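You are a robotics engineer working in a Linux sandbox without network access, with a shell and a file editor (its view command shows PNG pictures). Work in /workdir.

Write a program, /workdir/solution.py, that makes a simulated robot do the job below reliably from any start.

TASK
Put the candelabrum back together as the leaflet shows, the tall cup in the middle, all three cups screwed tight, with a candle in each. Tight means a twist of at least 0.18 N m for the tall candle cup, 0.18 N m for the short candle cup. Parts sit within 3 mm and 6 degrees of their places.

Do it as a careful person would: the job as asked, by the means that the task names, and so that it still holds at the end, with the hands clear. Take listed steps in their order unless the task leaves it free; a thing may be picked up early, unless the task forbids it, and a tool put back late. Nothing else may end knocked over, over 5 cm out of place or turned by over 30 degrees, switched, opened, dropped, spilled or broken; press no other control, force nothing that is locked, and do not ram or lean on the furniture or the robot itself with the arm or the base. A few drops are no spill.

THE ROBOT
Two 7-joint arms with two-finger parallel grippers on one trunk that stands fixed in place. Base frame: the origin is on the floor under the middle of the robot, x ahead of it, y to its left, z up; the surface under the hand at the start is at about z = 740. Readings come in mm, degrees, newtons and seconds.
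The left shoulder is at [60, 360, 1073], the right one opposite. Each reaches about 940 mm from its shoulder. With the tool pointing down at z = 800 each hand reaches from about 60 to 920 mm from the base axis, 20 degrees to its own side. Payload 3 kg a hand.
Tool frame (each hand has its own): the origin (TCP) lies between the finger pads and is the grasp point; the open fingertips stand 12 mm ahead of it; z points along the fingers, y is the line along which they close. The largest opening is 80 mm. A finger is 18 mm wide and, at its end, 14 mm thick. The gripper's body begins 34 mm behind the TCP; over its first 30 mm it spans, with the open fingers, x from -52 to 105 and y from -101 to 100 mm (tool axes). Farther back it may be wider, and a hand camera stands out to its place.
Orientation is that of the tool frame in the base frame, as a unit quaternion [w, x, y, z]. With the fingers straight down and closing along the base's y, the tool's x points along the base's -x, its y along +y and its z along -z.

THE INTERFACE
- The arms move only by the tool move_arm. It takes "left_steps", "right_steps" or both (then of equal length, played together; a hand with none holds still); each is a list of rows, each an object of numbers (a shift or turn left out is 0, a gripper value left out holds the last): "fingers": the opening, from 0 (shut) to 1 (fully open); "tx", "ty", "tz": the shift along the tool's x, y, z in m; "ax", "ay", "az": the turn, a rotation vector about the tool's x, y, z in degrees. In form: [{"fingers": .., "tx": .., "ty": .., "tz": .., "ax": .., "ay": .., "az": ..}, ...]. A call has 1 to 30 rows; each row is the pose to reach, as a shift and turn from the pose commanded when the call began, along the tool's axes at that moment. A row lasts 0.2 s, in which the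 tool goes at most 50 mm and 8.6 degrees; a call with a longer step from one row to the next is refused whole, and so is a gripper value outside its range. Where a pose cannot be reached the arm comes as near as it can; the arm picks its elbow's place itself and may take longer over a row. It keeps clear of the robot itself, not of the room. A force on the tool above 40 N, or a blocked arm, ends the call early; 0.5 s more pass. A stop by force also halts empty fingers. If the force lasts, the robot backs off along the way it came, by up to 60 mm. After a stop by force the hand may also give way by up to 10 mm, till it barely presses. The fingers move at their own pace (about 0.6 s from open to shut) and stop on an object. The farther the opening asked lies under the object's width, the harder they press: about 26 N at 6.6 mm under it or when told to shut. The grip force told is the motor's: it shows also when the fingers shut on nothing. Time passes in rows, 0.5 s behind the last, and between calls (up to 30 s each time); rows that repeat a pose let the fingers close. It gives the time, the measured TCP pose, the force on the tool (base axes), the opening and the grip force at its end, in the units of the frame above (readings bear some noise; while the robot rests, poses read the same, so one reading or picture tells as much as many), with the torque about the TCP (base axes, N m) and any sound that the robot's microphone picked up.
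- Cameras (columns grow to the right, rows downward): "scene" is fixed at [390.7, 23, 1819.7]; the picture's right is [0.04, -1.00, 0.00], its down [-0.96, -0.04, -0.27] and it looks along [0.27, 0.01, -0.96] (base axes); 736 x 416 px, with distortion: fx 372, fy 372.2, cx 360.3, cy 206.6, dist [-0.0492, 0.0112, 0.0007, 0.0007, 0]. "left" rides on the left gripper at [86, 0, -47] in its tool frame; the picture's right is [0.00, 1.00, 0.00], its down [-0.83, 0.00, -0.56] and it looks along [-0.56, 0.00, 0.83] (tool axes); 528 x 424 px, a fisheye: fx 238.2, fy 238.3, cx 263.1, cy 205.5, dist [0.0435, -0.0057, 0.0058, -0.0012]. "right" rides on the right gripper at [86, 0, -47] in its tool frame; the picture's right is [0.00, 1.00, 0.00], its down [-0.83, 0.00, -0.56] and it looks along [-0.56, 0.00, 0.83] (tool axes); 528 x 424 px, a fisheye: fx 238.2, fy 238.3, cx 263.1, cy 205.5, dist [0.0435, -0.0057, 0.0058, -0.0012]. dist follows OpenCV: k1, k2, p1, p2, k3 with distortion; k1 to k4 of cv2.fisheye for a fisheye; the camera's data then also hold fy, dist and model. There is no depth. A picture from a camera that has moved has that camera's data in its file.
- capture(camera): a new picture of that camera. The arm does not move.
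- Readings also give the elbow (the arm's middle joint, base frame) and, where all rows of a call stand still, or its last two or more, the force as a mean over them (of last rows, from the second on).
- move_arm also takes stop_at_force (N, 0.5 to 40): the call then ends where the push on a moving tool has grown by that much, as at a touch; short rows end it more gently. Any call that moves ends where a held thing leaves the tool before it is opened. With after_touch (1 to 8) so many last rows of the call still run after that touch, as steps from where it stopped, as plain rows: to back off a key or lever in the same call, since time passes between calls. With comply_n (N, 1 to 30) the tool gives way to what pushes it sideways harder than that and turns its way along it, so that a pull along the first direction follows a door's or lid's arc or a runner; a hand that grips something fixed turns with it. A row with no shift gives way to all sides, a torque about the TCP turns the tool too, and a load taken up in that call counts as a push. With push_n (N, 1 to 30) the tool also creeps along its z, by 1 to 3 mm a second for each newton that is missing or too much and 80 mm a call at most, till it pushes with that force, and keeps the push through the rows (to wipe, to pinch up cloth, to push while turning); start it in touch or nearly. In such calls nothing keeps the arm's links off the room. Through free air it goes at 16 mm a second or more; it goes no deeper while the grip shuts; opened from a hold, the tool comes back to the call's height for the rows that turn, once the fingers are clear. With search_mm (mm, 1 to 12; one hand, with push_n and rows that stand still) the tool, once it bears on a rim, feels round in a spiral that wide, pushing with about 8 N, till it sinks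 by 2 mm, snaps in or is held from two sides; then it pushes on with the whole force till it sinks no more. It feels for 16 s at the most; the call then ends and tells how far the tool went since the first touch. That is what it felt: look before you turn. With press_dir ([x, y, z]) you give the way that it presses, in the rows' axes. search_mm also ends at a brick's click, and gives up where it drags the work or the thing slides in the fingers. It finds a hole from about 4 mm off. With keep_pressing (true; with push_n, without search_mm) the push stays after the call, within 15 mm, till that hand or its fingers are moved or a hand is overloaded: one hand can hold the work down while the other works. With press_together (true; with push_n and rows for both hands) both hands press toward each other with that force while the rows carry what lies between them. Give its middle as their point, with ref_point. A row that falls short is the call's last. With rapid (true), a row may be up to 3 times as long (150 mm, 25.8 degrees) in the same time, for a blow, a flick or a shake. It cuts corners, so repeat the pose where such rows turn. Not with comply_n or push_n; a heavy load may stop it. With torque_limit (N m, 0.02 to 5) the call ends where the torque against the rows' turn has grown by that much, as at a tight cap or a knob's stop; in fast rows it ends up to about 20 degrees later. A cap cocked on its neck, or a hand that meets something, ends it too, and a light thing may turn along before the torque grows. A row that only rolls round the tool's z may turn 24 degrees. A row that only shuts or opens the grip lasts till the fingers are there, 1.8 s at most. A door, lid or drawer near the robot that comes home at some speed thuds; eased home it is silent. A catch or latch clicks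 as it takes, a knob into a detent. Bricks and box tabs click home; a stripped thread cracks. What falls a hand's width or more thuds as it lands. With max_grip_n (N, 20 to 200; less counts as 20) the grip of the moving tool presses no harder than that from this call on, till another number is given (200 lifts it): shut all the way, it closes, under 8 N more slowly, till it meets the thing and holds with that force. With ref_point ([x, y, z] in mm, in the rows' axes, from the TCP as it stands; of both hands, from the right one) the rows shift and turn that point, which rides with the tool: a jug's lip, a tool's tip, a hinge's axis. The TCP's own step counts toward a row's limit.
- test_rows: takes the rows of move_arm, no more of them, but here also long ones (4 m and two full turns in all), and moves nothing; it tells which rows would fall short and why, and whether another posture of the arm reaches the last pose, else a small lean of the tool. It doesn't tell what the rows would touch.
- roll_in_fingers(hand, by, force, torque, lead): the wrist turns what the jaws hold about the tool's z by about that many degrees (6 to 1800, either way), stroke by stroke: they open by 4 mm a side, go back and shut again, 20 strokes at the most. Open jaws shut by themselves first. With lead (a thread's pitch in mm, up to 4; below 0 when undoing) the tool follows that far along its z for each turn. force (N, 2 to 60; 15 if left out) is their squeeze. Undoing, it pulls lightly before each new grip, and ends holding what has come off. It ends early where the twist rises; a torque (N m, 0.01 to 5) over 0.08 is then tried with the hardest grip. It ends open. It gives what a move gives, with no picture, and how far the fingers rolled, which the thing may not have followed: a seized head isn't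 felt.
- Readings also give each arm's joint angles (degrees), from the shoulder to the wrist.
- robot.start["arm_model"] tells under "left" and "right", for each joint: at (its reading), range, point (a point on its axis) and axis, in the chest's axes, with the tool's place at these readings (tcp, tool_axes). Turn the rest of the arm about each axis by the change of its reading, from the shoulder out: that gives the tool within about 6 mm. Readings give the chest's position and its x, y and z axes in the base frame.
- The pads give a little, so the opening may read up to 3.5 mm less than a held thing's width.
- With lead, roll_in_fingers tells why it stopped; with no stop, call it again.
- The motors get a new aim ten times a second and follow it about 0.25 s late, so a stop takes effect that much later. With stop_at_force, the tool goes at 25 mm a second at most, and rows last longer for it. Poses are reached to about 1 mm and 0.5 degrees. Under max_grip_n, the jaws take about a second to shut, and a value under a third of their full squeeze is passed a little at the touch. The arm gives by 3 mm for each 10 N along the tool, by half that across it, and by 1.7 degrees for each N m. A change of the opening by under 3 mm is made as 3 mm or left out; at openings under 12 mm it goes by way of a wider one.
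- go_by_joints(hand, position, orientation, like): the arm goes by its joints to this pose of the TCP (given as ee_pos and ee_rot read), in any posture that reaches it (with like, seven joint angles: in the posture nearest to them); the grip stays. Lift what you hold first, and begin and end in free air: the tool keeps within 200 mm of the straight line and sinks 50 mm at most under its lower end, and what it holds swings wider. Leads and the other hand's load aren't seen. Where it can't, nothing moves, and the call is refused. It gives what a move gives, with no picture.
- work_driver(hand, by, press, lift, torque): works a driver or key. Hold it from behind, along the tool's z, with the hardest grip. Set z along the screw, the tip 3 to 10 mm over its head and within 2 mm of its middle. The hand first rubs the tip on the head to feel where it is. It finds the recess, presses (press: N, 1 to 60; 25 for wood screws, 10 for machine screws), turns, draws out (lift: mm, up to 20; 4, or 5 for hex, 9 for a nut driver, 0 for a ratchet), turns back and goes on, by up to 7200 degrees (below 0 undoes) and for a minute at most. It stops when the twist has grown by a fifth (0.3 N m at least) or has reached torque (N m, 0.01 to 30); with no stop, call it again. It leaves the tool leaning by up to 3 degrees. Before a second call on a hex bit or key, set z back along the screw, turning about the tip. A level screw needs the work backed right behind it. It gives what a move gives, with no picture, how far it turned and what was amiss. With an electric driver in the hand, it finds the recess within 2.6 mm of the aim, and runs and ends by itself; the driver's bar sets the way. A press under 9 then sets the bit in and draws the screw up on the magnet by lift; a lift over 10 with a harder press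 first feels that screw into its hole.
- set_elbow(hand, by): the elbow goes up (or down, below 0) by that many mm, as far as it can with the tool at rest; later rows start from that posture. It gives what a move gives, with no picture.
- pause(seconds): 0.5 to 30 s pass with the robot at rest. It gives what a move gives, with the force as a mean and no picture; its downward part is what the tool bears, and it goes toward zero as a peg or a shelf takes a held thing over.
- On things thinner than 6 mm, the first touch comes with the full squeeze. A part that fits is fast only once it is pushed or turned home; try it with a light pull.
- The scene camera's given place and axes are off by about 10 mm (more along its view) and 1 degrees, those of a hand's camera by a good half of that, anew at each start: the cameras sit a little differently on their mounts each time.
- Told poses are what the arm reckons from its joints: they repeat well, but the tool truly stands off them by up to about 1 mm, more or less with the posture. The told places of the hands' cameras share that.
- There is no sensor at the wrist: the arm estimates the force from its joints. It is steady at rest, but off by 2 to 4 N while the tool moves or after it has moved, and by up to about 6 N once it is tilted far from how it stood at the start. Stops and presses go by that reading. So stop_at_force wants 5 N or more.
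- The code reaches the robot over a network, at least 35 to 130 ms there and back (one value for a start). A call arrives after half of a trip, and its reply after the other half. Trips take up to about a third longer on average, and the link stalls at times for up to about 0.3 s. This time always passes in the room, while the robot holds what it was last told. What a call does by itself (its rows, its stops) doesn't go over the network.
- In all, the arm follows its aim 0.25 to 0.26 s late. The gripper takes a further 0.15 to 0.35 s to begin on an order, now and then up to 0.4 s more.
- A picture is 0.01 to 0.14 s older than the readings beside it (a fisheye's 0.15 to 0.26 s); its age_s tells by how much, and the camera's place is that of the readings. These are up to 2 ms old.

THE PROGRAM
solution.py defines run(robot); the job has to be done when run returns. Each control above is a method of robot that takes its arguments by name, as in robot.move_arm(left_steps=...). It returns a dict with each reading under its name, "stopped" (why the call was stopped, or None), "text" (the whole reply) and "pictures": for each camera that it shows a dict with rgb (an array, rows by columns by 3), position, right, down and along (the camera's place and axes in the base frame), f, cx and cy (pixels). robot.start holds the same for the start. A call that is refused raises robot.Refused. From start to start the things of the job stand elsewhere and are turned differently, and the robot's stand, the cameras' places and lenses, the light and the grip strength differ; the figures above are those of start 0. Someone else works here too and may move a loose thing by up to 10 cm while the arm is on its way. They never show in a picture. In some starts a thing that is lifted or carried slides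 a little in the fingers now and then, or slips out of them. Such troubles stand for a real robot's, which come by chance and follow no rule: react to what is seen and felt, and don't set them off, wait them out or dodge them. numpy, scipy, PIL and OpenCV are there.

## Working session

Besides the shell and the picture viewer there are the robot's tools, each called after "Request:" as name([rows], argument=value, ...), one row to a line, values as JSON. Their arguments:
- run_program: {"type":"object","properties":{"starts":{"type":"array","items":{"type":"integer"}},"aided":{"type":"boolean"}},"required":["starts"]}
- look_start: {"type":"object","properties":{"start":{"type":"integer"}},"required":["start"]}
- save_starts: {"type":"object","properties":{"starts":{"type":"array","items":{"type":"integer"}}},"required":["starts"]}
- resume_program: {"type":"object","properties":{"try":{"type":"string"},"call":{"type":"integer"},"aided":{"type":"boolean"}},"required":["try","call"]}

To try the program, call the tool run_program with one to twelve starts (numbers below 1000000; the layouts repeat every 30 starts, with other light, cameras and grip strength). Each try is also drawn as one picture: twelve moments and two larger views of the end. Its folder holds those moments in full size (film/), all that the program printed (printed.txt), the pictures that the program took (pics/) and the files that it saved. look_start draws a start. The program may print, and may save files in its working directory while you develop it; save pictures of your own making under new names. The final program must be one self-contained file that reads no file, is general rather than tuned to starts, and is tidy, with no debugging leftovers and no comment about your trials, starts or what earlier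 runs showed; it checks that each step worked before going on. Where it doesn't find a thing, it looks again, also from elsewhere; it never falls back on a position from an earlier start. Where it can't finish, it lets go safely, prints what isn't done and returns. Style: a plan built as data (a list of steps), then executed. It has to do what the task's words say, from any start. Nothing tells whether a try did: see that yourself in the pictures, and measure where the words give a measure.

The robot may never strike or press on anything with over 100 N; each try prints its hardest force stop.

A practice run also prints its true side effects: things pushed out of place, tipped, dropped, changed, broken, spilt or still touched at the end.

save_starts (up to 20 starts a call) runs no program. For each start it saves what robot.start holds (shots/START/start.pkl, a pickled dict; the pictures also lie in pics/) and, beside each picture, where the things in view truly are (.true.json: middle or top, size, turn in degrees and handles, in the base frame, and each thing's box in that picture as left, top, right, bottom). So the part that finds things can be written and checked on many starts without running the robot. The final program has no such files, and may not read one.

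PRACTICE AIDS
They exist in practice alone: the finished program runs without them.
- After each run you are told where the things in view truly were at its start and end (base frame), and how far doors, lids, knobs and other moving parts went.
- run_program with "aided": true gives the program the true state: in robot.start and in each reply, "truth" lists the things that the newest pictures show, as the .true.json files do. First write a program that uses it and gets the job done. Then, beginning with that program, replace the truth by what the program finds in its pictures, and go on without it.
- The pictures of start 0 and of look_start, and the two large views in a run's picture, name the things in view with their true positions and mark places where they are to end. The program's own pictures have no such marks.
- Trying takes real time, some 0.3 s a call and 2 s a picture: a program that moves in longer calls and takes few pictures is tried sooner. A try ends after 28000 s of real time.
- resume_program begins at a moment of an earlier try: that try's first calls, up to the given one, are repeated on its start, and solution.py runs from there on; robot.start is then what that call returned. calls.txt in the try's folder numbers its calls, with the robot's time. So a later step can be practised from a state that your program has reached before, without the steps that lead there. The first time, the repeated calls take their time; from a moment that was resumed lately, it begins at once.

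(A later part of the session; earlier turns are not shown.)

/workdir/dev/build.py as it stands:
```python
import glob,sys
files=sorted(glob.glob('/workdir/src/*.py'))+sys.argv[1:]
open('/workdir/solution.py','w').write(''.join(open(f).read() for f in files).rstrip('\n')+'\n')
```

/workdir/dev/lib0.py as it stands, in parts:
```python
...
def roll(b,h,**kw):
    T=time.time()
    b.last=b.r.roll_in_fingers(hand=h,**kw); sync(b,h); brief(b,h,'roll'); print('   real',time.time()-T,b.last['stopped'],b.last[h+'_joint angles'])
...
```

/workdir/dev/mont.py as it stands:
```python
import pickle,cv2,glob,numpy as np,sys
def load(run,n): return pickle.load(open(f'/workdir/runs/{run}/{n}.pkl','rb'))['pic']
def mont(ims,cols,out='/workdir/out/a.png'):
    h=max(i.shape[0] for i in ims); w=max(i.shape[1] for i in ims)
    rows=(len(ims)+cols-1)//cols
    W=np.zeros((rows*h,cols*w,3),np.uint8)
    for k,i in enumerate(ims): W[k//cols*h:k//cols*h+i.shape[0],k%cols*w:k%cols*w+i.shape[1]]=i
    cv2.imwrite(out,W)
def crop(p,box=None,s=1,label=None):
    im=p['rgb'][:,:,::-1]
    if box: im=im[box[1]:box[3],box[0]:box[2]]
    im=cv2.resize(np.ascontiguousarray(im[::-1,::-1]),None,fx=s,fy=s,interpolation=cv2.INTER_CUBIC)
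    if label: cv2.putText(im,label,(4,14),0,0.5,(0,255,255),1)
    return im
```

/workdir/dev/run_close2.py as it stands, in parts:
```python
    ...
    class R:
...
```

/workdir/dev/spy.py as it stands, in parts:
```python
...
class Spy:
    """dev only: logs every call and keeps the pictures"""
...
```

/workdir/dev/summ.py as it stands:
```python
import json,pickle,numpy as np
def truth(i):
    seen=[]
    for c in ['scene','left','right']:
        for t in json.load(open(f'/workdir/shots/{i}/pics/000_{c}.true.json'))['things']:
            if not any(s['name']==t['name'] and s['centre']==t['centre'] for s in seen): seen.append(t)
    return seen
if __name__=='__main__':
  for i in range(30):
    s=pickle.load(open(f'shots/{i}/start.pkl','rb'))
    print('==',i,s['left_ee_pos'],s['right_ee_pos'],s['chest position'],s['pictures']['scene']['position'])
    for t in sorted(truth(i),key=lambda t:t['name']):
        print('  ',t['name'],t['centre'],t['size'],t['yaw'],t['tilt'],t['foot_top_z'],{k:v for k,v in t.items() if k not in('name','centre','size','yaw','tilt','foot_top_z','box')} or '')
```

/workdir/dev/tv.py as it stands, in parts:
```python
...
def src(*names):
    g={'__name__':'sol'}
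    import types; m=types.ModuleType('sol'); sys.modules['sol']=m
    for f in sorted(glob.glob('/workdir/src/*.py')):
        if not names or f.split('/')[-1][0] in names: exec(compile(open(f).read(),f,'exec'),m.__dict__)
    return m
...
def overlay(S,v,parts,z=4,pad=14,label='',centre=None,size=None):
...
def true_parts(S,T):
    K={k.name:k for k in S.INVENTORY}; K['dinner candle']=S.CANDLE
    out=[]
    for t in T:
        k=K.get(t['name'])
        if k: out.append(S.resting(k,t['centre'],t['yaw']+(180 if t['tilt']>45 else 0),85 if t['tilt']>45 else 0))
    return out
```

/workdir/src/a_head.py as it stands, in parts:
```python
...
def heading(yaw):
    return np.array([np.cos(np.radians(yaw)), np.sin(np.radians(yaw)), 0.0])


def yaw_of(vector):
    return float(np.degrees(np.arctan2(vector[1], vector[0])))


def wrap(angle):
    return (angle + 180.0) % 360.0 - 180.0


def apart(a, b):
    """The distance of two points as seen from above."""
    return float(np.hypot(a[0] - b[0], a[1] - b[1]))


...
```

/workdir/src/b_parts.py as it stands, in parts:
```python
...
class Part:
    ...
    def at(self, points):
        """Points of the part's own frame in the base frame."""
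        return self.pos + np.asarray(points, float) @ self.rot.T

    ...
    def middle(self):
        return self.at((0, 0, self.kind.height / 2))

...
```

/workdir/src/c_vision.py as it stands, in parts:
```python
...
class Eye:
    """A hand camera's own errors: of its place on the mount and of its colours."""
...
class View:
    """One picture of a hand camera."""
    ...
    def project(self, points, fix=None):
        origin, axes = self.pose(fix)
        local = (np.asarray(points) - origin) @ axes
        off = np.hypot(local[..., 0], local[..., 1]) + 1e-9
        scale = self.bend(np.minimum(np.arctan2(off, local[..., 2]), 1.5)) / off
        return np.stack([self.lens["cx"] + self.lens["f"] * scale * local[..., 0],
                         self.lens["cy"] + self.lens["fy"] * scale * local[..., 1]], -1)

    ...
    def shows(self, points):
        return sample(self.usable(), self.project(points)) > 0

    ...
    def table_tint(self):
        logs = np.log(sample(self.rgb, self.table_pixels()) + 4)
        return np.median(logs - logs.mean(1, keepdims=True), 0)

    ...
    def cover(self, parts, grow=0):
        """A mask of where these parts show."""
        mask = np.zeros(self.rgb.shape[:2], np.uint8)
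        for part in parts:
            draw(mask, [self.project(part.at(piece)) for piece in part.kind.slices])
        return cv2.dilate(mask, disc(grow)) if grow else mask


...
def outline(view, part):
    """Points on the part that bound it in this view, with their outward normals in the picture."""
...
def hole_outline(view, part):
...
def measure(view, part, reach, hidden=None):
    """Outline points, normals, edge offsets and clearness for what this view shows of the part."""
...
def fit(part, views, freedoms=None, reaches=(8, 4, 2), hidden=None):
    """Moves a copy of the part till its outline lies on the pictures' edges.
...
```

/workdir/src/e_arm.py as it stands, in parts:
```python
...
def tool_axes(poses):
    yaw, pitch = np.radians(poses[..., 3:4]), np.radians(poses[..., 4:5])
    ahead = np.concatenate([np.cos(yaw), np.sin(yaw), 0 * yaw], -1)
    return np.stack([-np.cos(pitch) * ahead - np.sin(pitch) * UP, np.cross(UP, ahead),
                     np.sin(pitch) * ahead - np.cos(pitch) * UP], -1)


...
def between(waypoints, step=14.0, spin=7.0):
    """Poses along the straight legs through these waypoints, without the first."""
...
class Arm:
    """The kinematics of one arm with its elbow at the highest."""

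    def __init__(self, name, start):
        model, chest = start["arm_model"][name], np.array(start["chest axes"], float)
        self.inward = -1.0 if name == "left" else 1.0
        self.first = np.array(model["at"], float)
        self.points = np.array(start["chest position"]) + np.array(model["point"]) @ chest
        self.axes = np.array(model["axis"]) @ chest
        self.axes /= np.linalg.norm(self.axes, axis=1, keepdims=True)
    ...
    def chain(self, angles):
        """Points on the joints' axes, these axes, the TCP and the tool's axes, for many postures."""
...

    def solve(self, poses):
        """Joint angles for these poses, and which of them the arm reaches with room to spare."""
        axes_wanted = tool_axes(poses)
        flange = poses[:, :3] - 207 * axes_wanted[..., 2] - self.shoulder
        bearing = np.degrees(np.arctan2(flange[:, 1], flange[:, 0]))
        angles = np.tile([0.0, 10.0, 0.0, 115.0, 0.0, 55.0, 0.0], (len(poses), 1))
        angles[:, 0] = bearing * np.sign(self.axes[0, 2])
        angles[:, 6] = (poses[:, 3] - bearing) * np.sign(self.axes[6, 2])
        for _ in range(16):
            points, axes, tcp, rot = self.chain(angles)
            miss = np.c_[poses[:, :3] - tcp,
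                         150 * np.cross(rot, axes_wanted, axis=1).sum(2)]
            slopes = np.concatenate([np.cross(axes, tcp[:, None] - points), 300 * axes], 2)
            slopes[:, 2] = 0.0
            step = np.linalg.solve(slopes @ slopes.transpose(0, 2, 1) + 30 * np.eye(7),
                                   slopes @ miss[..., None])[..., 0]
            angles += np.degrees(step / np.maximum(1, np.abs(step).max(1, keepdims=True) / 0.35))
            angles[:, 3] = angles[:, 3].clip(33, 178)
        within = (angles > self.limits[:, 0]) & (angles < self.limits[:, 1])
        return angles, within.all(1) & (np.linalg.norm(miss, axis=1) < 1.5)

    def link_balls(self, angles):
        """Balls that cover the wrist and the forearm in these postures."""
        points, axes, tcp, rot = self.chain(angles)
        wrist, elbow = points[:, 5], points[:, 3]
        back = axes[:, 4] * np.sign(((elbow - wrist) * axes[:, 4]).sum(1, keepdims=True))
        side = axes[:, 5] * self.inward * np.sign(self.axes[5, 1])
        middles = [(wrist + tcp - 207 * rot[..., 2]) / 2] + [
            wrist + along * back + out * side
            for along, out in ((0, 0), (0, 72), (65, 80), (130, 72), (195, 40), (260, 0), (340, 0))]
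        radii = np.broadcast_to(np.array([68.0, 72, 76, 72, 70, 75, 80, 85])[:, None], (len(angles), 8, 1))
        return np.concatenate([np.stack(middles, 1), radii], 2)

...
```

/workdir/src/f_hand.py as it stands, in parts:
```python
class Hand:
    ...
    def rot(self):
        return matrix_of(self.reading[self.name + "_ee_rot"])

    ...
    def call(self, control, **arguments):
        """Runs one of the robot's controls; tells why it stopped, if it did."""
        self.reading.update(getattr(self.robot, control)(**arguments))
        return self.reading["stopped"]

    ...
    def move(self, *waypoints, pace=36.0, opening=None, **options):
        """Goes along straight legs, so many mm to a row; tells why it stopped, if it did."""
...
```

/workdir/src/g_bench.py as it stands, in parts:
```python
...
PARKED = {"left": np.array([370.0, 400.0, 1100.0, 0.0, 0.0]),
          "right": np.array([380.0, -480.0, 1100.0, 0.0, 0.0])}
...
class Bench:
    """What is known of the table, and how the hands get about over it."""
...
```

```bash
cd /workdir; cat > dev/tr.py <<'E'
import json,sys,pickle; sys.path.insert(0,'/workdir/dev')
from tv import *
def trace(run): return [json.loads(l) for l in open(f'/workdir/runs/{run}/trace.jsonl')]
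E
python - <<'E'
import sys; sys.path.insert(0,'dev')
from tr import *
S=src(); np.set_printoptions(precision=0,suppress=True,linewidth=170)
for run in ('011_start1','011_start0'):
    st=pickle.load(open(f'runs/{run}/start.pkl','rb')); A=S.Arm('left',st)
    for r in trace(run):
        if 'left_elbow' not in r: continue
        q=np.array(r['left_joint angles']); P,ax,tcp,rot=A.chain(q[None]); R=rot[0]
        yaw=S.yaw_of(np.cross(R[:,1],S.UP)); pitch=np.degrees(np.arctan2(R[:,2]@S.heading(yaw),-R[2,2]))
        w=S.yaw_of(tcp[0]-A.shoulder)+q[6]; yaw=w+S.wrap(yaw-w)
        q0,ok=A.solve(np.r_[tcp[0],yaw,pitch][None]); P0=A.chain(q0)[0]
        print(r['n'],r['call'][:5],tcp[0],round(yaw),round(pitch),'q',q,'q7nom',round(q0[0,6]),'E',P[0,3],'dE',round(np.linalg.norm(P[0,3]-P0[0,3])),'dW',round(np.linalg.norm(P[0,5]-P0[0,5])),(r['stopped'] or '')[:60][28:], r['text'][:1] if r['call']=='set_elbow' else '')
E
```

```text
4 move_ [ 511.  392. 1068.] 0 0 q [ -4. -16.  -0. 137.  -0.  60.  -4.] q7nom -4 E [  52.  360. 1400.] dE 1 dW 0  
5 set_e [ 511.  392. 1068.] 0 0 q [ -4. -16.  -0. 137.  -0.  60.  -4.] q7nom -4 E [  52.  360. 1400.] dE 1 dW 0  []
6 move_ [450. 143. 831.] -29 0 q [ 13.  12.  14. 148.  -8.  21.   6.] q7nom 0 E [ 194.  307. 1366.] dE 19 dW 9  
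7 move_ [450. 145. 831.] -29 0 q [ 13.  12.  14. 148.  -8.  21.   6.] q7nom 0 E [ 193.  308. 1366.] dE 19 dW 9  
8 move_ [449. 144. 831.] -29 0 q [ 13.  12.  14. 147.  -8.  22.   6.] q7nom 0 E [ 194.  307. 1366.] dE 19 dW 9  
9 move_ [451. 144. 831.] -29 0 q [ 13.  12.  14. 148.  -8.  21.   6.] q7nom 0 E [ 194.  308. 1366.] dE 19 dW 9  
11 move_ [457. 157. 826.] -119 25 q [ -38.   26.   56.  145.    8.   26. -110.] q7nom -137 E [ 242.  416. 1338.] dE 124 dW 40  
12 set_e [456. 157. 826.] -119 25 q [ -20.   18.   41.  144.   27.   29. -124.] q7nom -137 E [ 228.  365. 1353.] dE 69 dW 20  []
13 move_ [457. 157. 826.] -119 25 q [ -20.   18.   41.  144.   27.   29. -124.] q7nom -137 E [ 228.  365. 1353.] dE 69 dW 20  
14 move_ [458. 157. 826.] -119 25 q [ -20.   19.   41.  144.   27.   29. -124.] q7nom -137 E [ 229.  366. 1353.] dE 70 dW 20  
15 move_ [458. 157. 826.] -119 25 q [ -20.   19.   41.  144.   27.   29. -124.] q7nom -137 E [ 229.  366. 1353.] dE 70 dW 20  
17 move_ [447. 143. 841.] -34 12 q [ 36.   9.  -4. 155.  14.   3. -15.] q7nom -13 E [ 170.  287. 1372.] dE 6 dW 4  
18 move_ [437. 129. 841.] 51 0 q [ 63.  11. -29. 148.  14.  23.  72.] q7nom 82 E [ 155.  263. 1370.] dE 34 dW 15  
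20 move_ [508. 293. 945.] -9 0 q [ 68.  -9. -60. 145. -12.  40.   9.] q7nom 0 E [ 122.  397. 1391.] dE 46 dW 14  
21 move_ [508. 293. 944.] -9 0 q [ 68.  -9. -60. 145. -12.  40.   9.] q7nom 0 E [ 123.  396. 1391.] dE 45 dW 14  
23 move_ [510. 300. 942.] -45 10 q [ 74. -18. -71. 150. -21.  30. -26.] q7nom -50 E [ 115.  451. 1382.] dE 98 dW 37 : the arm was blocked (forearm o 
24 move_ [508. 295. 943.] -138 -14 q [ 83. -22. -74. 147. -52.  42. -89.] q7nom -109 E [ 127.  465. 1375.] dE 116 dW 30 ): the arm was blocked (forearm  
25 move_ [505. 285. 948.] -33 -7 q [ 80.  -7. -70. 140. -12.  50. -13.] q7nom -20 E [ 134.  384. 1390.] dE 37 dW 10  
26 move_ [501. 274. 954.] 71 0 q [ 61. -10. -51. 145. -12.  41.  91.] q7nom 82 E [ 114.  395. 1393.] dE 45 dW 14  
27 move_ [501. 274. 954.] 71 0 q [ 62. -10. -51. 145. -12.  42.  91.] q7nom 82 E [ 114.  394. 1393.] dE 44 dW 13  
28 move_ [502. 275. 954.] 71 0 q [ 62. -10. -51. 145. -12.  42.  91.] q7nom 82 E [ 115.  394. 1393.] dE 43 dW 13  
29 move_ [502. 275. 953.] 72 0 q [ 62. -10. -51. 145. -11.  42.  90.] q7nom 82 E [ 116.  392. 1393.] dE 42 dW 13  
31 move_ [493. 297. 953.] 9 17 q [ 58. -19. -54. 155. -47.  26.  53.] q7nom 31 E [  87.  442. 1388.] dE 86 dW 33 ): the arm was blocked (forearm  
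32 move_ [494. 296. 955.] 9 17 q [ 58. -19. -53. 155. -47.  27.  53.] q7nom 30 E [  86.  443. 1388.] dE 86 dW 33 : the arm was blocked (forearm o 
33 move_ [492. 295. 957.] 8 17 q [ 52. -18. -47. 155. -44.  26.  50.] q7nom 30 E [  81.  431. 1391.] dE 74 dW 29 : the arm was blocked (forearm o 
34 move_ [527. 109. 815.] 54 0 q [ 59.  27. -28. 130.  26.  29.  64.] q7nom 82 E [ 201.  203. 1323.] dE 72 dW 28  
35 set_e [527. 109. 815.] 54 0 q [ 49.  25. -19. 130.  17.  27.  70.] q7nom 82 E [ 214.  226. 1328.] dE 46 dW 18  ['hardest press of base, trunk or arm so far: 50 N']
1 move_ [ 479.  277. 1084.] 0 0 q [  4. -22.   6. 139.   3.  62.   9.] q7nom 11 E [  19.  354. 1397.] dE 14 dW 3  
2 move_ [ 388.  130. 1000.] -35 0 q [ 20. -21.  16. 151.   7.  49.  -5.] q7nom 0 E [  16.  352. 1397.] dE 32 dW 9  
3 move_ [ 388.  131. 1000.] 15 0 q [ 12. -22.  23. 151.  11.  49.  41.] q7nom 50 E [   7.  338. 1395.] dE 49 dW 13  
4 move_ [ 388.  131. 1000.] 65 0 q [  4. -23.  31. 151.  15.  51.  88.] q7nom 100 E [  -1.  321. 1391.] dE 68 dW 18  
5 move_ [ 388.  130. 1000.] 65 0 q [  4. -23.  31. 151.  15.  51.  88.] q7nom 100 E [  -1.  321. 1391.] dE 68 dW 18  
6 set_e [ 388.  130. 1000.] 65 0 q [ 19. -21.  16. 151.   8.  50.  94.] q7nom 100 E [  17.  350. 1397.] dE 33 dW 9  []
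7 move_ [ 388.  131. 1000.] 65 0 q [ 19. -21.  16. 151.   8.  50.  94.] q7nom 100 E [  17.  350. 1397.] dE 33 dW 9  
8 move_ [389. 130. 960.] 65 0 q [ 18. -16.  18. 153.   7.  42.  95.] q7nom 100 E [  43.  340. 1399.] dE 27 dW 8  
9 move_ [ 387.  131. 1000.] 65 0 q [ 18. -21.  17. 151.   8.  49.  94.] q7nom 100 E [  15.  350. 1396.] dE 35 dW 9  
10 move_ [ 388.  131. 1000.] 15 0 q [ 26. -20.   9. 152.   4.  48.  46.] q7nom 50 E [  23.  363. 1398.] dE 19 dW 5  
11 move_ [ 388.  130. 1000.] -35 0 q [ 35. -20.   0. 151.   0.  49.  -1.] q7nom 0 E [  35.  377. 1398.] dE 1 dW 0  
12 move_ [ 388.  130. 1000.] -80 0 q [ 41. -20.  -6. 151.  -3.  49. -42.] q7nom -45 E [  41.  387. 1398.] dE 11 dW 3  
13 move_ [ 388.  130. 1000.] -125 0 q [ 47. -20. -12. 151.  -6.  49. -86.] q7nom -90 E [  49.  397. 1397.] dE 24 dW 7  
14 move_ [ 387.  130. 1000.] -170 0 q [  56.  -21.  -21.  151.  -10.   49. -127.] q7nom -135 E [  60.  412. 1396.] dE 42 dW 11  
15 move_ [ 388.  131. 1000.] -215 0 q [  62.  -22.  -28.  151.  -13.   50. -170.] q7nom -180 E [  70.  425. 1393.] dE 59 dW 16  
16 move_ [ 389.  130. 1000.] -215 0 q [  62.  -22.  -28.  151.  -13.   50. -170.] q7nom -180 E [  70.  425. 1393.] dE 59 dW 16  
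17 set_e [ 388.  130. 1000.] -215 0 q [  44.  -20.   -9.  151.   -4.   49. -177.] q7nom -180 E [  46.  392. 1398.] dE 18 dW 5  []
18 move_ [ 388.  130. 1000.] -215 0 q [  44.  -20.   -9.  151.   -4.   49. -177.] q7nom -180 E [  46.  392. 1398.] dE 18 dW 5  
19 move_ [388. 130. 959.] -215 0 q [  44.  -16.  -10.  154.   -4.   42. -177.] q7nom -180 E [  66.  374. 1399.] dE 15 dW 4  
20 move_ [ 388.  131. 1000.] -215 0 q [  44.  -20.   -9.  151.   -4.   49. -177.] q7nom -180 E [  45.  393. 1398.] dE 19 dW 5  
21 move_ [ 388.  129. 1000.] -170 0 q [  38.  -20.   -2.  151.   -1.   49. -134.] q7nom -135 E [  39.  381. 1398.] dE 5 dW 1  
22 move_ [ 388.  130. 1000.] -125 0 q [ 31. -20.   4. 152.   2.  48. -92.] q7nom -90 E [  29.  372. 1398.] dE 8 dW 2  
23 move_ [ 389.  130. 1000.] -80 0 q [ 24. -20.  11. 151.   5.  49. -49.] q7nom -45 E [  23.  360. 1397.] dE 22 dW 6  
24 move_ [ 511.   45. 1000.] -35 0 q [ 20.   5.  16. 124.  -2.  51.   2.] q7nom 0 E [ 154.  303. 1381.] dE 7 dW 1  
25 move_ [ 511.   43. 1001.] 15 0 q [ 22.   5.  14. 123.  -1.  52.  51.] q7nom 50 E [ 155.  301. 1380.] dE 6 dW 2  
26 move_ [ 510.   44. 1000.] 65 0 q [ 24.   5.  12. 124.  -1.  51. 101.] q7nom 100 E [ 153.  301. 1381.] dE 5 dW 2  
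27 move_ [ 510.   44. 1000.] 65 0 q [ 24.   5.  12. 124.  -1.  51. 101.] q7nom 100 E [ 153.  301. 1381.] dE 5 dW 2  
28 set_e [ 510.   44. 1000.] 65 0 q [ 24.   5.  12. 124.  -1.  51. 101.] q7nom 100 E [ 153.  301. 1381.] dE 5 dW 2  []
29 move_ [ 510.   44. 1000.] 65 0 q [ 24.   5.  12. 124.  -1.  51. 101.] q7nom 100 E [ 153.  301. 1381.] dE 5 dW 2  
30 move_ [511.  45. 960.] 65 0 q [ 24.   8.  11. 126.  -2.  46. 102.] q7nom 100 E [ 170.  294. 1374.] dE 9 dW 3  
31 move_ [ 511.   45. 1000.] 65 0 q [ 24.   5.  12. 123.  -1.  52. 101.] q7nom 100 E [ 154.  301. 1380.] dE 5 dW 2  
32 move_ [ 511.   44. 1000.] 15 0 q [ 21.   5.  14. 123.  -1.  52.  51.] q7nom 50 E [ 154.  302. 1381.] dE 6 dW 2  
33 move_ [ 511.   45. 1000.] -35 0 q [ 19.   5.  16. 123.  -2.  52.   1.] q7nom 0 E [ 155.  303. 1380.] dE 7 dW 2  
34 move_ [ 510.   44. 1000.] -80 0 q [ 17.   5.  18. 124.  -2.  52. -44.] q7nom -45 E [ 154.  304. 1381.] dE 8 dW 2  
35 move_ [ 511.   43. 1001.] -125 0 q [ 15.   5.  20. 123.  -2.  52. -88.] q7nom -90 E [ 155.  304. 1381.] dE 9 dW 3  
36 move_ [ 511.   44. 1000.] -170 0 q [  13.    5.   22.  123.   -2.   52. -133.] q7nom -135 E [ 156.  306. 1381.] dE 10 dW 3  
37 move_ [ 511.   44. 1000.] -215 0 q [  11.    6.   24.  123.   -3.   52. -178.] q7nom -180 E [ 158.  306. 1380.] dE 12 dW 3  
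38 move_ [ 510.   44. 1000.] -215 0 q [  11.    6.   24.  123.   -3.   52. -178.] q7nom -180 E [ 157.  306. 1380.] dE 12 dW 3  
39 set_e [ 510.   44. 1000.] -215 0 q [  11.    6.   24.  123.   -3.   52. -178.] q7nom -180 E [ 157.  306. 1380.] dE 12 dW 3  []
40 move_ [ 510.   44. 1000.] -215 0 q [  11.    6.   24.  123.   -3.   52. -178.] q7nom -180 E [ 157.  306. 1380.] dE 12 dW 3  
41 move_ [511.  45. 960.] -215 0 q [  12.    9.   24.  125.   -5.   47. -176.] q7nom -180 E [ 177.  302. 1373.] dE 19 dW 5  
42 move_ [ 511.   45. 1001.] -215 0 q [  11.    6.   24.  123.   -3.   52. -178.] q7nom -180 E [ 157.  307. 1380.] dE 12 dW 3  
43 move_ [510.  44. 999.] -170 0 q [  13.    5.   22.  124.   -3.   51. -133.] q7nom -135 E [ 156.  305. 1381.] dE 11 dW 3  
44 move_ [ 511.   43. 1001.] -125 0 q [ 15.   5.  20. 123.  -2.  52. -89.] q7nom -90 E [ 155.  305. 1381.] dE 9 dW 3  
45 move_ [ 511.   44. 1000.] -80 0 q [ 17.   5.  18. 123.  -2.  52. -44.] q7nom -45 E [ 155.  304. 1381.] dE 9 dW 2  
46 move_ [ 651.  -53. 1000.] -35 0 q [26. 36. 12. 78. -7. 67.  4.] q7nom 0 E [ 276.  234. 1283.] dE 21 dW 6  
47 move_ [ 650.  -53. 1000.] 15 0 q [32. 34.  3. 80. -2. 66. 52.] q7nom 51 E [ 265.  223. 1287.] dE 6 dW 2  
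48 move_ [ 650.  -53. 1000.] 65 0 q [38. 35. -4. 79.  3. 66. 98.] q7nom 100 E [ 259.  212. 1286.] dE 8 dW 2  
49 move_ [ 650.  -53. 1000.] 65 0 q [38. 35. -4. 79.  3. 66. 98.] q7nom 100 E [ 259.  211. 1286.] dE 8 dW 2  
50 set_e [ 650.  -53. 1000.] 65 0 q [38. 35. -4. 79.  3. 66. 98.] q7nom 100 E [ 259.  211. 1286.] dE 8 dW 2  []
51 move_ [ 650.  -53. 1000.] 65 0 q [38. 35. -4. 79.  3. 66. 98.] q7nom 100 E [ 259.  211. 1286.] dE 8 dW 2  
52 move_ [650. -53. 960.] 65 0 q [38. 37. -4. 82.  3. 62. 98.] q7nom 100 E [ 265.  207. 1276.] dE 8 dW 2  
53 move_ [ 650.  -52. 1000.] 65 0 q [38. 34. -4. 80.  3. 65. 98.] q7nom 100 E [ 258.  213. 1288.] dE 8 dW 3  
54 move_ [ 650.  -53. 1000.] 15 0 q [32. 35.  4. 79. -2. 67. 51.] q7nom 50 E [ 267.  223. 1286.] dE 7 dW 2  
55 move_ [ 651.  -53. 1001.] -35 0 q [26. 35. 12. 79. -7. 67.  4.] q7nom 0 E [ 275.  235. 1285.] dE 21 dW 6  
56 move_ [ 651.  -53. 1000.] -80 0 q [ 21.  36.  19.  79. -12.  67. -39.] q7nom -45 E [ 284.  245. 1282.] dE 34 dW 10  
57 move_ [650. -53. 999.] -125 0 q [ 16.  37.  26.  79. -17.  68. -82.] q7nom -90 E [ 291.  256. 1280.] dE 48 dW 13  
58 move_ [ 650.  -54. 1001.] -170 0 q [  11.   39.   33.   78.  -22.   69. -124.] q7nom -135 E [ 300.  267. 1275.] dE 62 dW 17  
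59 move_ [650. -53. 998.] -215 0 q [   6.   41.   40.   78.  -27.   70. -166.] q7nom -180 E [ 309.  279. 1268.] dE 78 dW 21  
60 move_ [650. -53. 999.] -215 0 q [   6.   41.   40.   78.  -27.   70. -166.] q7nom -180 E [ 309.  279. 1269.] dE 78 dW 21  
61 set_e [ 652.  -53. 1000.] -215 0 q [  22.   36.   17.   78.  -11.   67. -174.] q7nom -180 E [ 282.  242. 1282.] dE 30 dW 8  []
62 move_ [ 651.  -53. 1000.] -215 0 q [  22.   36.   17.   78.  -11.   67. -174.] q7nom -180 E [ 282.  242. 1282.] dE 31 dW 8  
63 move_ [649. -54. 959.] -215 0 q [  22.   38.   17.   81.  -12.   62. -174.] q7nom -180 E [ 289.  241. 1273.] dE 34 dW 10  
64 move_ [650. -53. 998.] -215 1 q [  22.   36.   18.   79.  -11.   67. -174.] q7nom -180 E [ 283.  243. 1282.] dE 32 dW 8  
65 move_ [ 652.  -53. 1002.] -170 0 q [  26.   35.   11.   79.   -7.   66. -132.] q7nom -135 E [ 275.  235. 1285.] dE 20 dW 6  
66 move_ [ 650.  -53. 1000.] -125 0 q [ 33.  34.   3.  80.  -2.  66. -89.] q7nom -90 E [ 265.  222. 1287.] dE 5 dW 1  
67 move_ [ 650.  -54. 1000.] -80 0 q [ 38.  35.  -4.  79.   2.  66. -46.] q7nom -45 E [ 260.  212. 1285.] dE 6 dW 2  
```

```bash
cd /workdir; python - <<'E'
s=open('src/e_arm.py').read()
a=s.index("    def solve(self, poses):"); b=s.index("    def link_balls")
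s=s[:a]+'''    def improve(self, angles, poses, locked=()):
        """The least change of the joints toward these poses, and what they missed them by."""
        points, axes, tcp, rot = self.chain(angles)
        miss = np.c_[poses[:, :3] - tcp, 150 * np.cross(rot, tool_axes(poses), axis=1).sum(2)]
        slopes = np.concatenate([np.cross(axes, tcp[:, None] - points), 300 * axes], 2)
        slopes[:, locked] = 0.0
        step = np.linalg.solve(slopes @ slopes.transpose(0, 2, 1) + 30 * np.eye(7),
                               slopes @ miss[..., None])[..., 0]
        step /= np.maximum(1, np.abs(step).max(1, keepdims=True) / 0.35)
        return angles + np.degrees(step), np.linalg.norm(miss, axis=1)

    def solve(self, poses):
        """The usual postures for these poses, and which of them the arm reaches with room to spare.

        In them the elbow is up, and the upper arm never points outward.
        """
        flange = poses[:, :3] - 207 * tool_axes(poses)[..., 2] - self.shoulder
        bearing = np.degrees(np.arctan2(flange[:, 1], flange[:, 0]))
        angles = np.tile([0.0, 10.0, 0.0, 115.0, 0.0, 55.0, 0.0], (len(poses), 1))
        angles[:, 0] = (bearing * self.inward).clip(3) * self.inward * np.sign(self.axes[0, 2])
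        angles[:, 6] = (poses[:, 3] - bearing) * np.sign(self.axes[6, 2])
        for _ in range(16):
            angles, miss = self.improve(angles, poses, locked=[0])
            angles[:, 3] = angles[:, 3].clip(33, 178)
        within = (angles > self.limits[:, 0]) & (angles < self.limits[:, 1])
        return angles, within.all(1) & (miss < 1.5)

    def follow(self, angles, poses):
        """The postures that the robot itself takes along these poses; they drift from the usual ones."""
        postures = []
        for pose in poses:
            for _ in range(2):
                angles = self.improve(angles[None], pose[None])[0][0]
            postures.append(angles)
        return np.array(postures)

'''+s[b:]
s=s.replace("locked=()","locked=()").replace("slopes[:, locked] = 0.0","slopes[:, list(locked)] = 0.0").replace('"""The kinematics of one arm with its elbow at the highest."""','"""The kinematics of one arm."""')
open('src/e_arm.py','w').write(s)
E
python - <<'E'
import sys; sys.path.insert(0,'dev')
from tr import *
S=src(); np.set_printoptions(precision=0,suppress=True,linewidth=170)
run='011_start0'
st=pickle.load(open(f'runs/{run}/start.pkl','rb')); A=S.Arm('left',st)
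def pose(q):
    P,ax,tcp,rot=A.chain(q[None]); R=rot[0]
    yaw=S.yaw_of(np.cross(R[:,1],S.UP)); pitch=np.degrees(np.arctan2(R[:,2]@S.heading(yaw),-R[2,2]))
    w=S.yaw_of(tcp[0]-A.shoulder)+q[6]; return np.r_[tcp[0],w+S.wrap(yaw-w),pitch]
T=trace(run)
for a,b in zip(T,T[1:]):
    if b['call']!='move_arm': continue
    q0,q1=np.array(a['left_joint angles']),np.array(b['left_joint angles'])
    if abs(q1-q0).max()<8: continue
    q=A.follow(q0,S.between([pose(q0),pose(q1)]))[-1]
    print(b['n'],q1-q0,'err',(q-q1))
E
cat > dev/run_elbow.py <<'E'
def run(robot):
    robot=Spy(robot); b=Bench(robot); h=b.left
    b.right.move(PARKED['right'])
    def reset(g=None):
        g=h.pose if g is None else g
        q=h.arm.solve(g[None])[0][0]; t=h.reading['t']; q0=h.angles
        try: h.call('go_by_joints',hand='left',position=g[:3].tolist(),orientation=np.roll(Rotation.from_matrix(tool_axes(g)).as_quat(),1).tolist(),like=q.tolist())
        except robot.Refused as e: print('refused',e)
        print(q0.round(),'->',(h.angles-q).round(1),(h.pose-g).round(1),round(h.reading['t']-t,1))
    for r,z in ((400,1000),(500,1000),(720,1000)):
        p=h.arm.shoulder+r*heading(-35)
        for dy in (100,-180,0):
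            h.move(np.r_[p[:2],z,-35+dy,0]); reset()
    reset(np.array([500,0,1000,-100,0.])); reset(np.array([600,300,1000,40,20.])); reset(np.array([600,300,1040,40,20.]))
E
python dev/build.py dev/spy.py dev/run_elbow.py; python -c "import solution"
```

```text
2 [ 15.   1.   9.  12.   4. -14. -14.] err [ 0.  0. -0. -0.  0.  0. -0.]
3 [-8. -1.  8. -0.  4.  0. 47.] err [-0.  0.  0. -0. -0.  0.  0.]
4 [-8. -1.  8. -1.  4.  2. 47.] err [-0. -0.  0.  0.  0. -0. -0.]
10 [  7.   1.  -8.   0.  -3.  -1. -48.] err [ 0.  0. -0. -0. -0.  0.  0.]
11 [  9.   1.  -9.  -0.  -4.   1. -47.] err [-1. -0.  1.  0.  0. -0. -0.]
12 [  6.  -0.  -6.   0.  -4.  -0. -42.] err [ 1.  0. -1. -0.  0.  0. -0.]
13 [  6.  -0.  -7.  -0.  -2.   0. -43.] err [ 0. -0. -1.  0. -0. -0.  0.]
14 [  8.  -1.  -8.   0.  -4.   0. -42.] err [-1.  0.  1.  0.  1. -0. -1.]
15 [  7.  -1.  -7.  -0.  -3.   1. -42.] err [ 0. -0. -0. -0. -0.  0.  0.]
21 [-7.  0.  7. -0.  3.  0. 43.] err [-0. -0.  0.  0.  0. -0. -0.]
22 [-7. -0.  7.  0.  3. -0. 42.] err [-0.  0.  0. -0.  0.  0. -0.]
23 [-7. -0.  7. -0.  3.  0. 43.] err [-0. -0.  0. -0.  0.  0. -0.]
24 [ -4.  26.   4. -28.  -7.   2.  51.] err [-0.  0.  0.  0.  0. -0. -0.]
25 [ 2.  0. -2. -1.  1.  1. 49.] err [ 0. -0. -0.  0.  0. -0. -0.]
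26 [ 2. -0. -2.  1.  0. -1. 50.] err [ 0.  0. -0. -0.  0.  0. -0.]
32 [ -2.  -0.   2.   0.   0.  -0. -50.] err [ 0.  0. -0. -0. -0.  0.  0.]
33 [ -2.   0.   2.  -0.  -1.   0. -49.] err [ 0. -0. -0.  0.  0. -0. -0.]
34 [ -2.  -0.   2.   0.  -0.  -0. -45.] err [ 0.  0. -0. -0.  0.  0. -0.]
35 [ -2.   0.   2.  -0.  -0.   0. -45.] err [ 0.  0. -0. -0. -0.  0.  0.]
36 [ -2.   0.   2.   0.  -0.  -0. -45.] err [ 0.  0. -0. -0. -0.  0.  0.]
37 [ -2.   0.   2.  -0.  -0.   1. -44.] err [ 0. -0. -0. -0. -0.  0.  0.]
43 [ 2. -0. -2.  0.  0. -1. 45.] err [ 0. -0. -0.  0.  0. -0. -0.]
44 [ 2. -0. -2. -0.  1.  0. 44.] err [ 0. -0. -0.  0.  0. -0. -0.]
45 [ 2.  0. -2.  0. -0.  0. 45.] err [ 0. -0. -0.  0. -0. -0.  0.]
46 [  9.  30.  -7. -45.  -5.  15.  47.] err [ 0. -0. -0. -0. -0.  0.  0.]
47 [ 6. -1. -8.  1.  5. -2. 48.] err [ 0.  0. -0. -0. -0.  0.  0.]
48 [ 6.  0. -8. -1.  5.  1. 47.] err [ 0. -0. -0.  0. -0. -0.  0.]
54 [ -6.   0.   8.  -1.  -5.   1. -47.] err [-0. -0. -0.  0.  0. -0. -0.]
55 [ -6.   0.   8.  -0.  -5.   0. -47.] err [ 0. -0. -0. -0. -0.  0.  0.]
56 [ -5.   1.   7.  -0.  -5.   1. -43.] err [ 0. -0. -0.  0. -0. -0.  0.]
57 [ -5.   1.   7.   0.  -5.   0. -42.] err [-0.  0.  0. -0. -0.  0.  0.]
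58 [ -5.   2.   7.  -0.  -5.   1. -42.] err [-0.  0.  0. -0. -0.  0.  0.]
59 [ -5.   2.   7.   0.  -5.   1. -43.] err [-0.  0.  0. -0. -0.  0.  0.]
65 [ 4. -1. -6.  0.  4. -1. 42.] err [ 1. -0. -1. -0.  0.  0. -0.]
66 [ 6. -1. -9.  1.  6. -0. 42.] err [-1.  0.  2. -0. -1.  0.  1.]
67 [ 5.  0. -6. -1.  4.  1. 42.] err [ 1. -0. -1.  0.  0. -0. -0.]
```

Request:
run_program(starts=[0], aided=true)

```text
start 0: the program ran to its end; ended at 76 s after 28 calls; force stops 0; side effects: none; picture: runs/012_start0/film.png
truly, at the start (base frame, mm): marble base middle [529.0, 154.0, 829.0], turned -101.0 degrees; bell foot middle [536.0, 308.0, 750.0], turned -102.0 degrees; fluted stem middle [433.0, 300.0, 760.0], turned 19.0 degrees; ruby glass ball middle [597.0, 389.0, 754.0], turned 13.0 degrees; beaded collar middle [797.0, 141.0, 745.0], turned 75.0 degrees; cross arm middle [769.0, 448.0, 753.0], turned 54.0 degrees; spool neck middle [657.0, 98.0, 749.0], turned 124.0 degrees; drip pan middle [641.0, 26.0, 745.0], turned -176.0 degrees; dinner candle middle [642.0, -32.0, 773.0], turned -163.0 degrees; drip pan middle [807.0, 51.0, 745.0], turned 31.0 degrees; dinner candle middle [592.0, -122.0, 773.0], turned -100.0 degrees; drip pan middle [558.0, -25.0, 745.0], turned -67.0 degrees; dinner candle middle [889.0, -207.0, 773.0], turned -148.0 degrees; tall candle cup middle [700.0, 219.0, 755.0], turned -158.0 degrees; short candle cup middle [733.0, 61.0, 758.0], turned -122.0 degrees; short candle cup middle [623.0, -181.0, 758.0], turned -133.0 degrees
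truly, at the end (base frame, mm): marble base middle [529.0, 154.0, 829.0], turned -101.0 degrees; bell foot middle [536.0, 308.0, 750.0], turned -102.0 degrees; fluted stem middle [433.0, 300.0, 760.0], turned 19.0 degrees; ruby glass ball middle [597.0, 389.0, 754.0], turned 13.0 degrees; beaded collar middle [797.0, 141.0, 745.0], turned 75.0 degrees; cross arm middle [769.0, 448.0, 753.0], turned 54.0 degrees; spool neck middle [657.0, 98.0, 749.0], turned 124.0 degrees; drip pan middle [641.0, 26.0, 745.0], turned -176.0 degrees; dinner candle middle [642.0, -32.0, 773.0], turned -163.0 degrees; drip pan middle [807.0, 51.0, 745.0], turned 31.0 degrees; dinner candle middle [592.0, -122.0, 773.0], turned -100.0 degrees; drip pan middle [558.0, -25.0, 745.0], turned -67.0 degrees; dinner candle middle [889.0, -207.0, 773.0], turned -148.0 degrees; tall candle cup middle [700.0, 219.0, 755.0], turned -158.0 degrees; short candle cup middle [733.0, 61.0, 758.0], turned -122.0 degrees; short candle cup middle [623.0, -181.0, 758.0], turned -133.0 degrees
[  4. -24.  32. 151.  16.  50.  89.] -> [-1.9 -0.   1.9 -0.1  0.9  0.1 -0.9] [ 0.1 -0.1  0.1 -0.1 -0.2] 1.7
[  78.  -27.  -43.  150.  -23.   52. -163.] -> [ 0.7  0.1 -0.5 -0.1 -0.5  0.2  0.7] [-0.2 -0.3 -0.1  0.2 -0. ] 1.9
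[  8. -22.  27. 151.  13.  50. -10.] -> [-1.1 -0.2  1.1  0.2  0.6 -0.5 -0.7] [-0.2  0.  -0.2 -0.1  0.4] 1.5
[ 23.  -3.  12. 133.   1.  50. 100.] -> [-12.   -0.   12.   -0.1   0.7   0.3  -0.9] [ 0.   0.1  0.2 -0.3  0.1] 1.1
[  29.   -3.    6.  134.    1.   49. -180.] -> [-6.2  0.   6.3 -0.1  0.5  0.1 -0.4] [ 0.   0.1  0.   0.1 -0. ] 0.9
[ 23.  -3.  12. 133.   1.  49.  -1.] -> [-11.7  -0.1  11.7  -0.    1.   -0.1  -0.8] [-0.1 -0.4 -0.1 -0.   0. ] 0.9
[ 33.  34.   2.  79.  -2.  66. 101.] -> [-0.  -0.1  0.1  0.2 -0.2 -0.2  0. ] [-0.4 -0.2 -0.4 -0.1  0. ] 0.8
[   4.   43.   44.   78.  -29.   71. -165.] -> [-1.9  0.2  2.7 -0.4 -1.7  0.3  1. ] [0.2 0.2 0.5 0.1 0.1] 2.0
[ 53.  37. -25.  79.  16.  68.  -8.] -> [-0.3  0.2  0.5 -0.3 -0.1  0.3  0.2] [-0.2 -0.2  0.1  0.1 -0.2] 1.6
[35. 35.  0. 79. -0. 66.  0.] -> [-3.3  0.1  3.5 -0.1 -0.8 -0.1  0.5] [ 0.1 -0.6  0.   0.  -0.1] 2.1
[ 36.   8.   4. 120.  -1.  52. -60.] -> [ 11.5  -0.  -11.5   0.   -0.   -0.2  -0.2] [ 0.1  0.2 -0.4 -0.  -0.1] 3.8
[ 24.  -0. -15. 134. -26.  35.  68.] -> [-0.5 -0.1  0.5  0.1  0.2 -0.3 -0.3] [-0.3  0.   0.1 -0.1  0. ] 1.3
```

```bash
cd /workdir; cat > dev/prof.py <<'E'
import sys; sys.path.insert(0,'/workdir/dev')
from tv import *
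from dataclasses import replace
from scipy.optimize import least_squares
S=src()
np.set_printoptions(precision=2,suppress=True,linewidth=170)
def data():
    D=[];E={}
    for st in (0,1,9):
        eye=E[st]=S.Eye(); parts=true_parts(S,truth(st)); V=[]
        for f in sorted(glob.glob(f'runs/010_start{st}/c*.pkl'),key=lambda f:int(f.split('/c')[-1][:-4])):
            d=pickle.load(open(f,'rb')); v=S.View(eye,d['pic'],d['pos'],d['rot'],80); v.name=f'{st}:'+f.split('/')[-1][:-4]; v.kind=d['kind']; V.append(v)
        eye.tint=np.median([v.table_tint() for v in V],0)
        for v in V:
            for i,p in enumerate(parts):
                if p.kind is S.BASE or (st==9 and p.kind is S.STEM): continue
                if np.linalg.norm(v.pose()[0]-p.middle)<230 and v.shows(p.at(p.kind.points[::5])).mean()>0.9: D.append((st,v,i,p,v.cover([o for o in parts if o is not p],2)))
    return D,E
def edges(v,p,hid,reach):
    P,N,off,cl=S.measure(v,p,reach,hid); k=cl>0.6
    return (v.project(P)+N*off[:,None])[k]
def resid(v,p,px):
    L=[S.outline(v,p)]
    if p.kind.hole: L.append(S.hole_outline(v,p))
    P=v.project(np.vstack([l[0] for l in L])); N=np.vstack([l[1] for l in L])
    d=np.linalg.norm(px[:,None]-P[None],axis=2); w=np.exp(-(d-d.min(1,keepdims=True))**2/0.8); w/=w.sum(1,keepdims=True)
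    return (((px[:,None]-P[None])*N[None]).sum(2)*w).sum(1)
def calib(D,E):
    for st,eye in E.items():
        for reach in (8,4,3,2):
            A=[];b=[];W=[]
            for s,v,i,p,hid in D:
                if s!=st or p.kind is S.ARM: continue
                P,N,off,cl=S.measure(v,p,reach,hid)
                J=np.zeros((len(P),6+32))
                for k in range(6):
                    f=eye.fix.copy(); f[k]+=0.05; J[:,k]=((v.project(P,f)-v.project(P))*N).sum(1)/0.05
                for k in range(2): J[:,6+2*i+k]=((v.project(P+0.1*np.eye(3)[k])-v.project(P))*N).sum(1)/0.1
                A.append(J);b.append(off);W.append(cl)
            A,b,W=map(np.concatenate,(A,b,W)); x=np.zeros(38)
            for sp in reach*np.array([1,.6,.4,.3]):
                w=W/(1+((b-A@x)/sp)**2)**2
                x=np.linalg.solve(A.T@(w[:,None]*A)+np.diag([0.01]*6+[150]*32),A.T@(w*b))
            eye.fix=eye.fix+x[:6]
        print(st,eye.fix)
if __name__=='__main__':
    D,E=data(); calib(D,E); print(len(D))
    pickle.dump({st:(e.fix,e.tint) for st,e in E.items()},open('out/cal010.pkl','wb'))
    for names,out in ((['bell foot','fluted stem','ruby glass ball','beaded collar','spool neck'],'a'),(['drip pan','tall candle cup','short candle cup','candle','cross arm'],'b')):
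        ims=[]
        for n in names:
            L=[d for d in D if d[3].kind.name==n and d[1].kind==n] or [d for d in D if d[3].kind.name==n]
            L=sorted(L,key=lambda d:-d[1].pose()[1][2,2]*0-S.apart(d[1].pose()[0],d[3].middle)/(d[1].pose()[0][2]-d[3].middle[2]))
            for d in [L[k] for k in np.linspace(0,len(L)-1,4).astype(int)]:
                q,sup=S.fit(d[3],[d[1]],reaches=(4,2),hidden={d[1]:d[4]})
                ims.append(overlay(S,d[1],[q],z=-400,pad=8,label=f'{d[1].name} {sup:.2f} {(q.pos-d[3].pos)[:2]}'))
        mont(ims,4,f'out/{out}.png')
E
python dev/prof.py
```

```text
0 [ 0.44 -2.1   0.37 -0.22  0.13  0.12]
1 [-2.18 -0.59 -8.8  -0.32 -0.28  0.19]
9 [ 1.87  3.85 -7.15  0.97 -0.37 -0.88]
219
```

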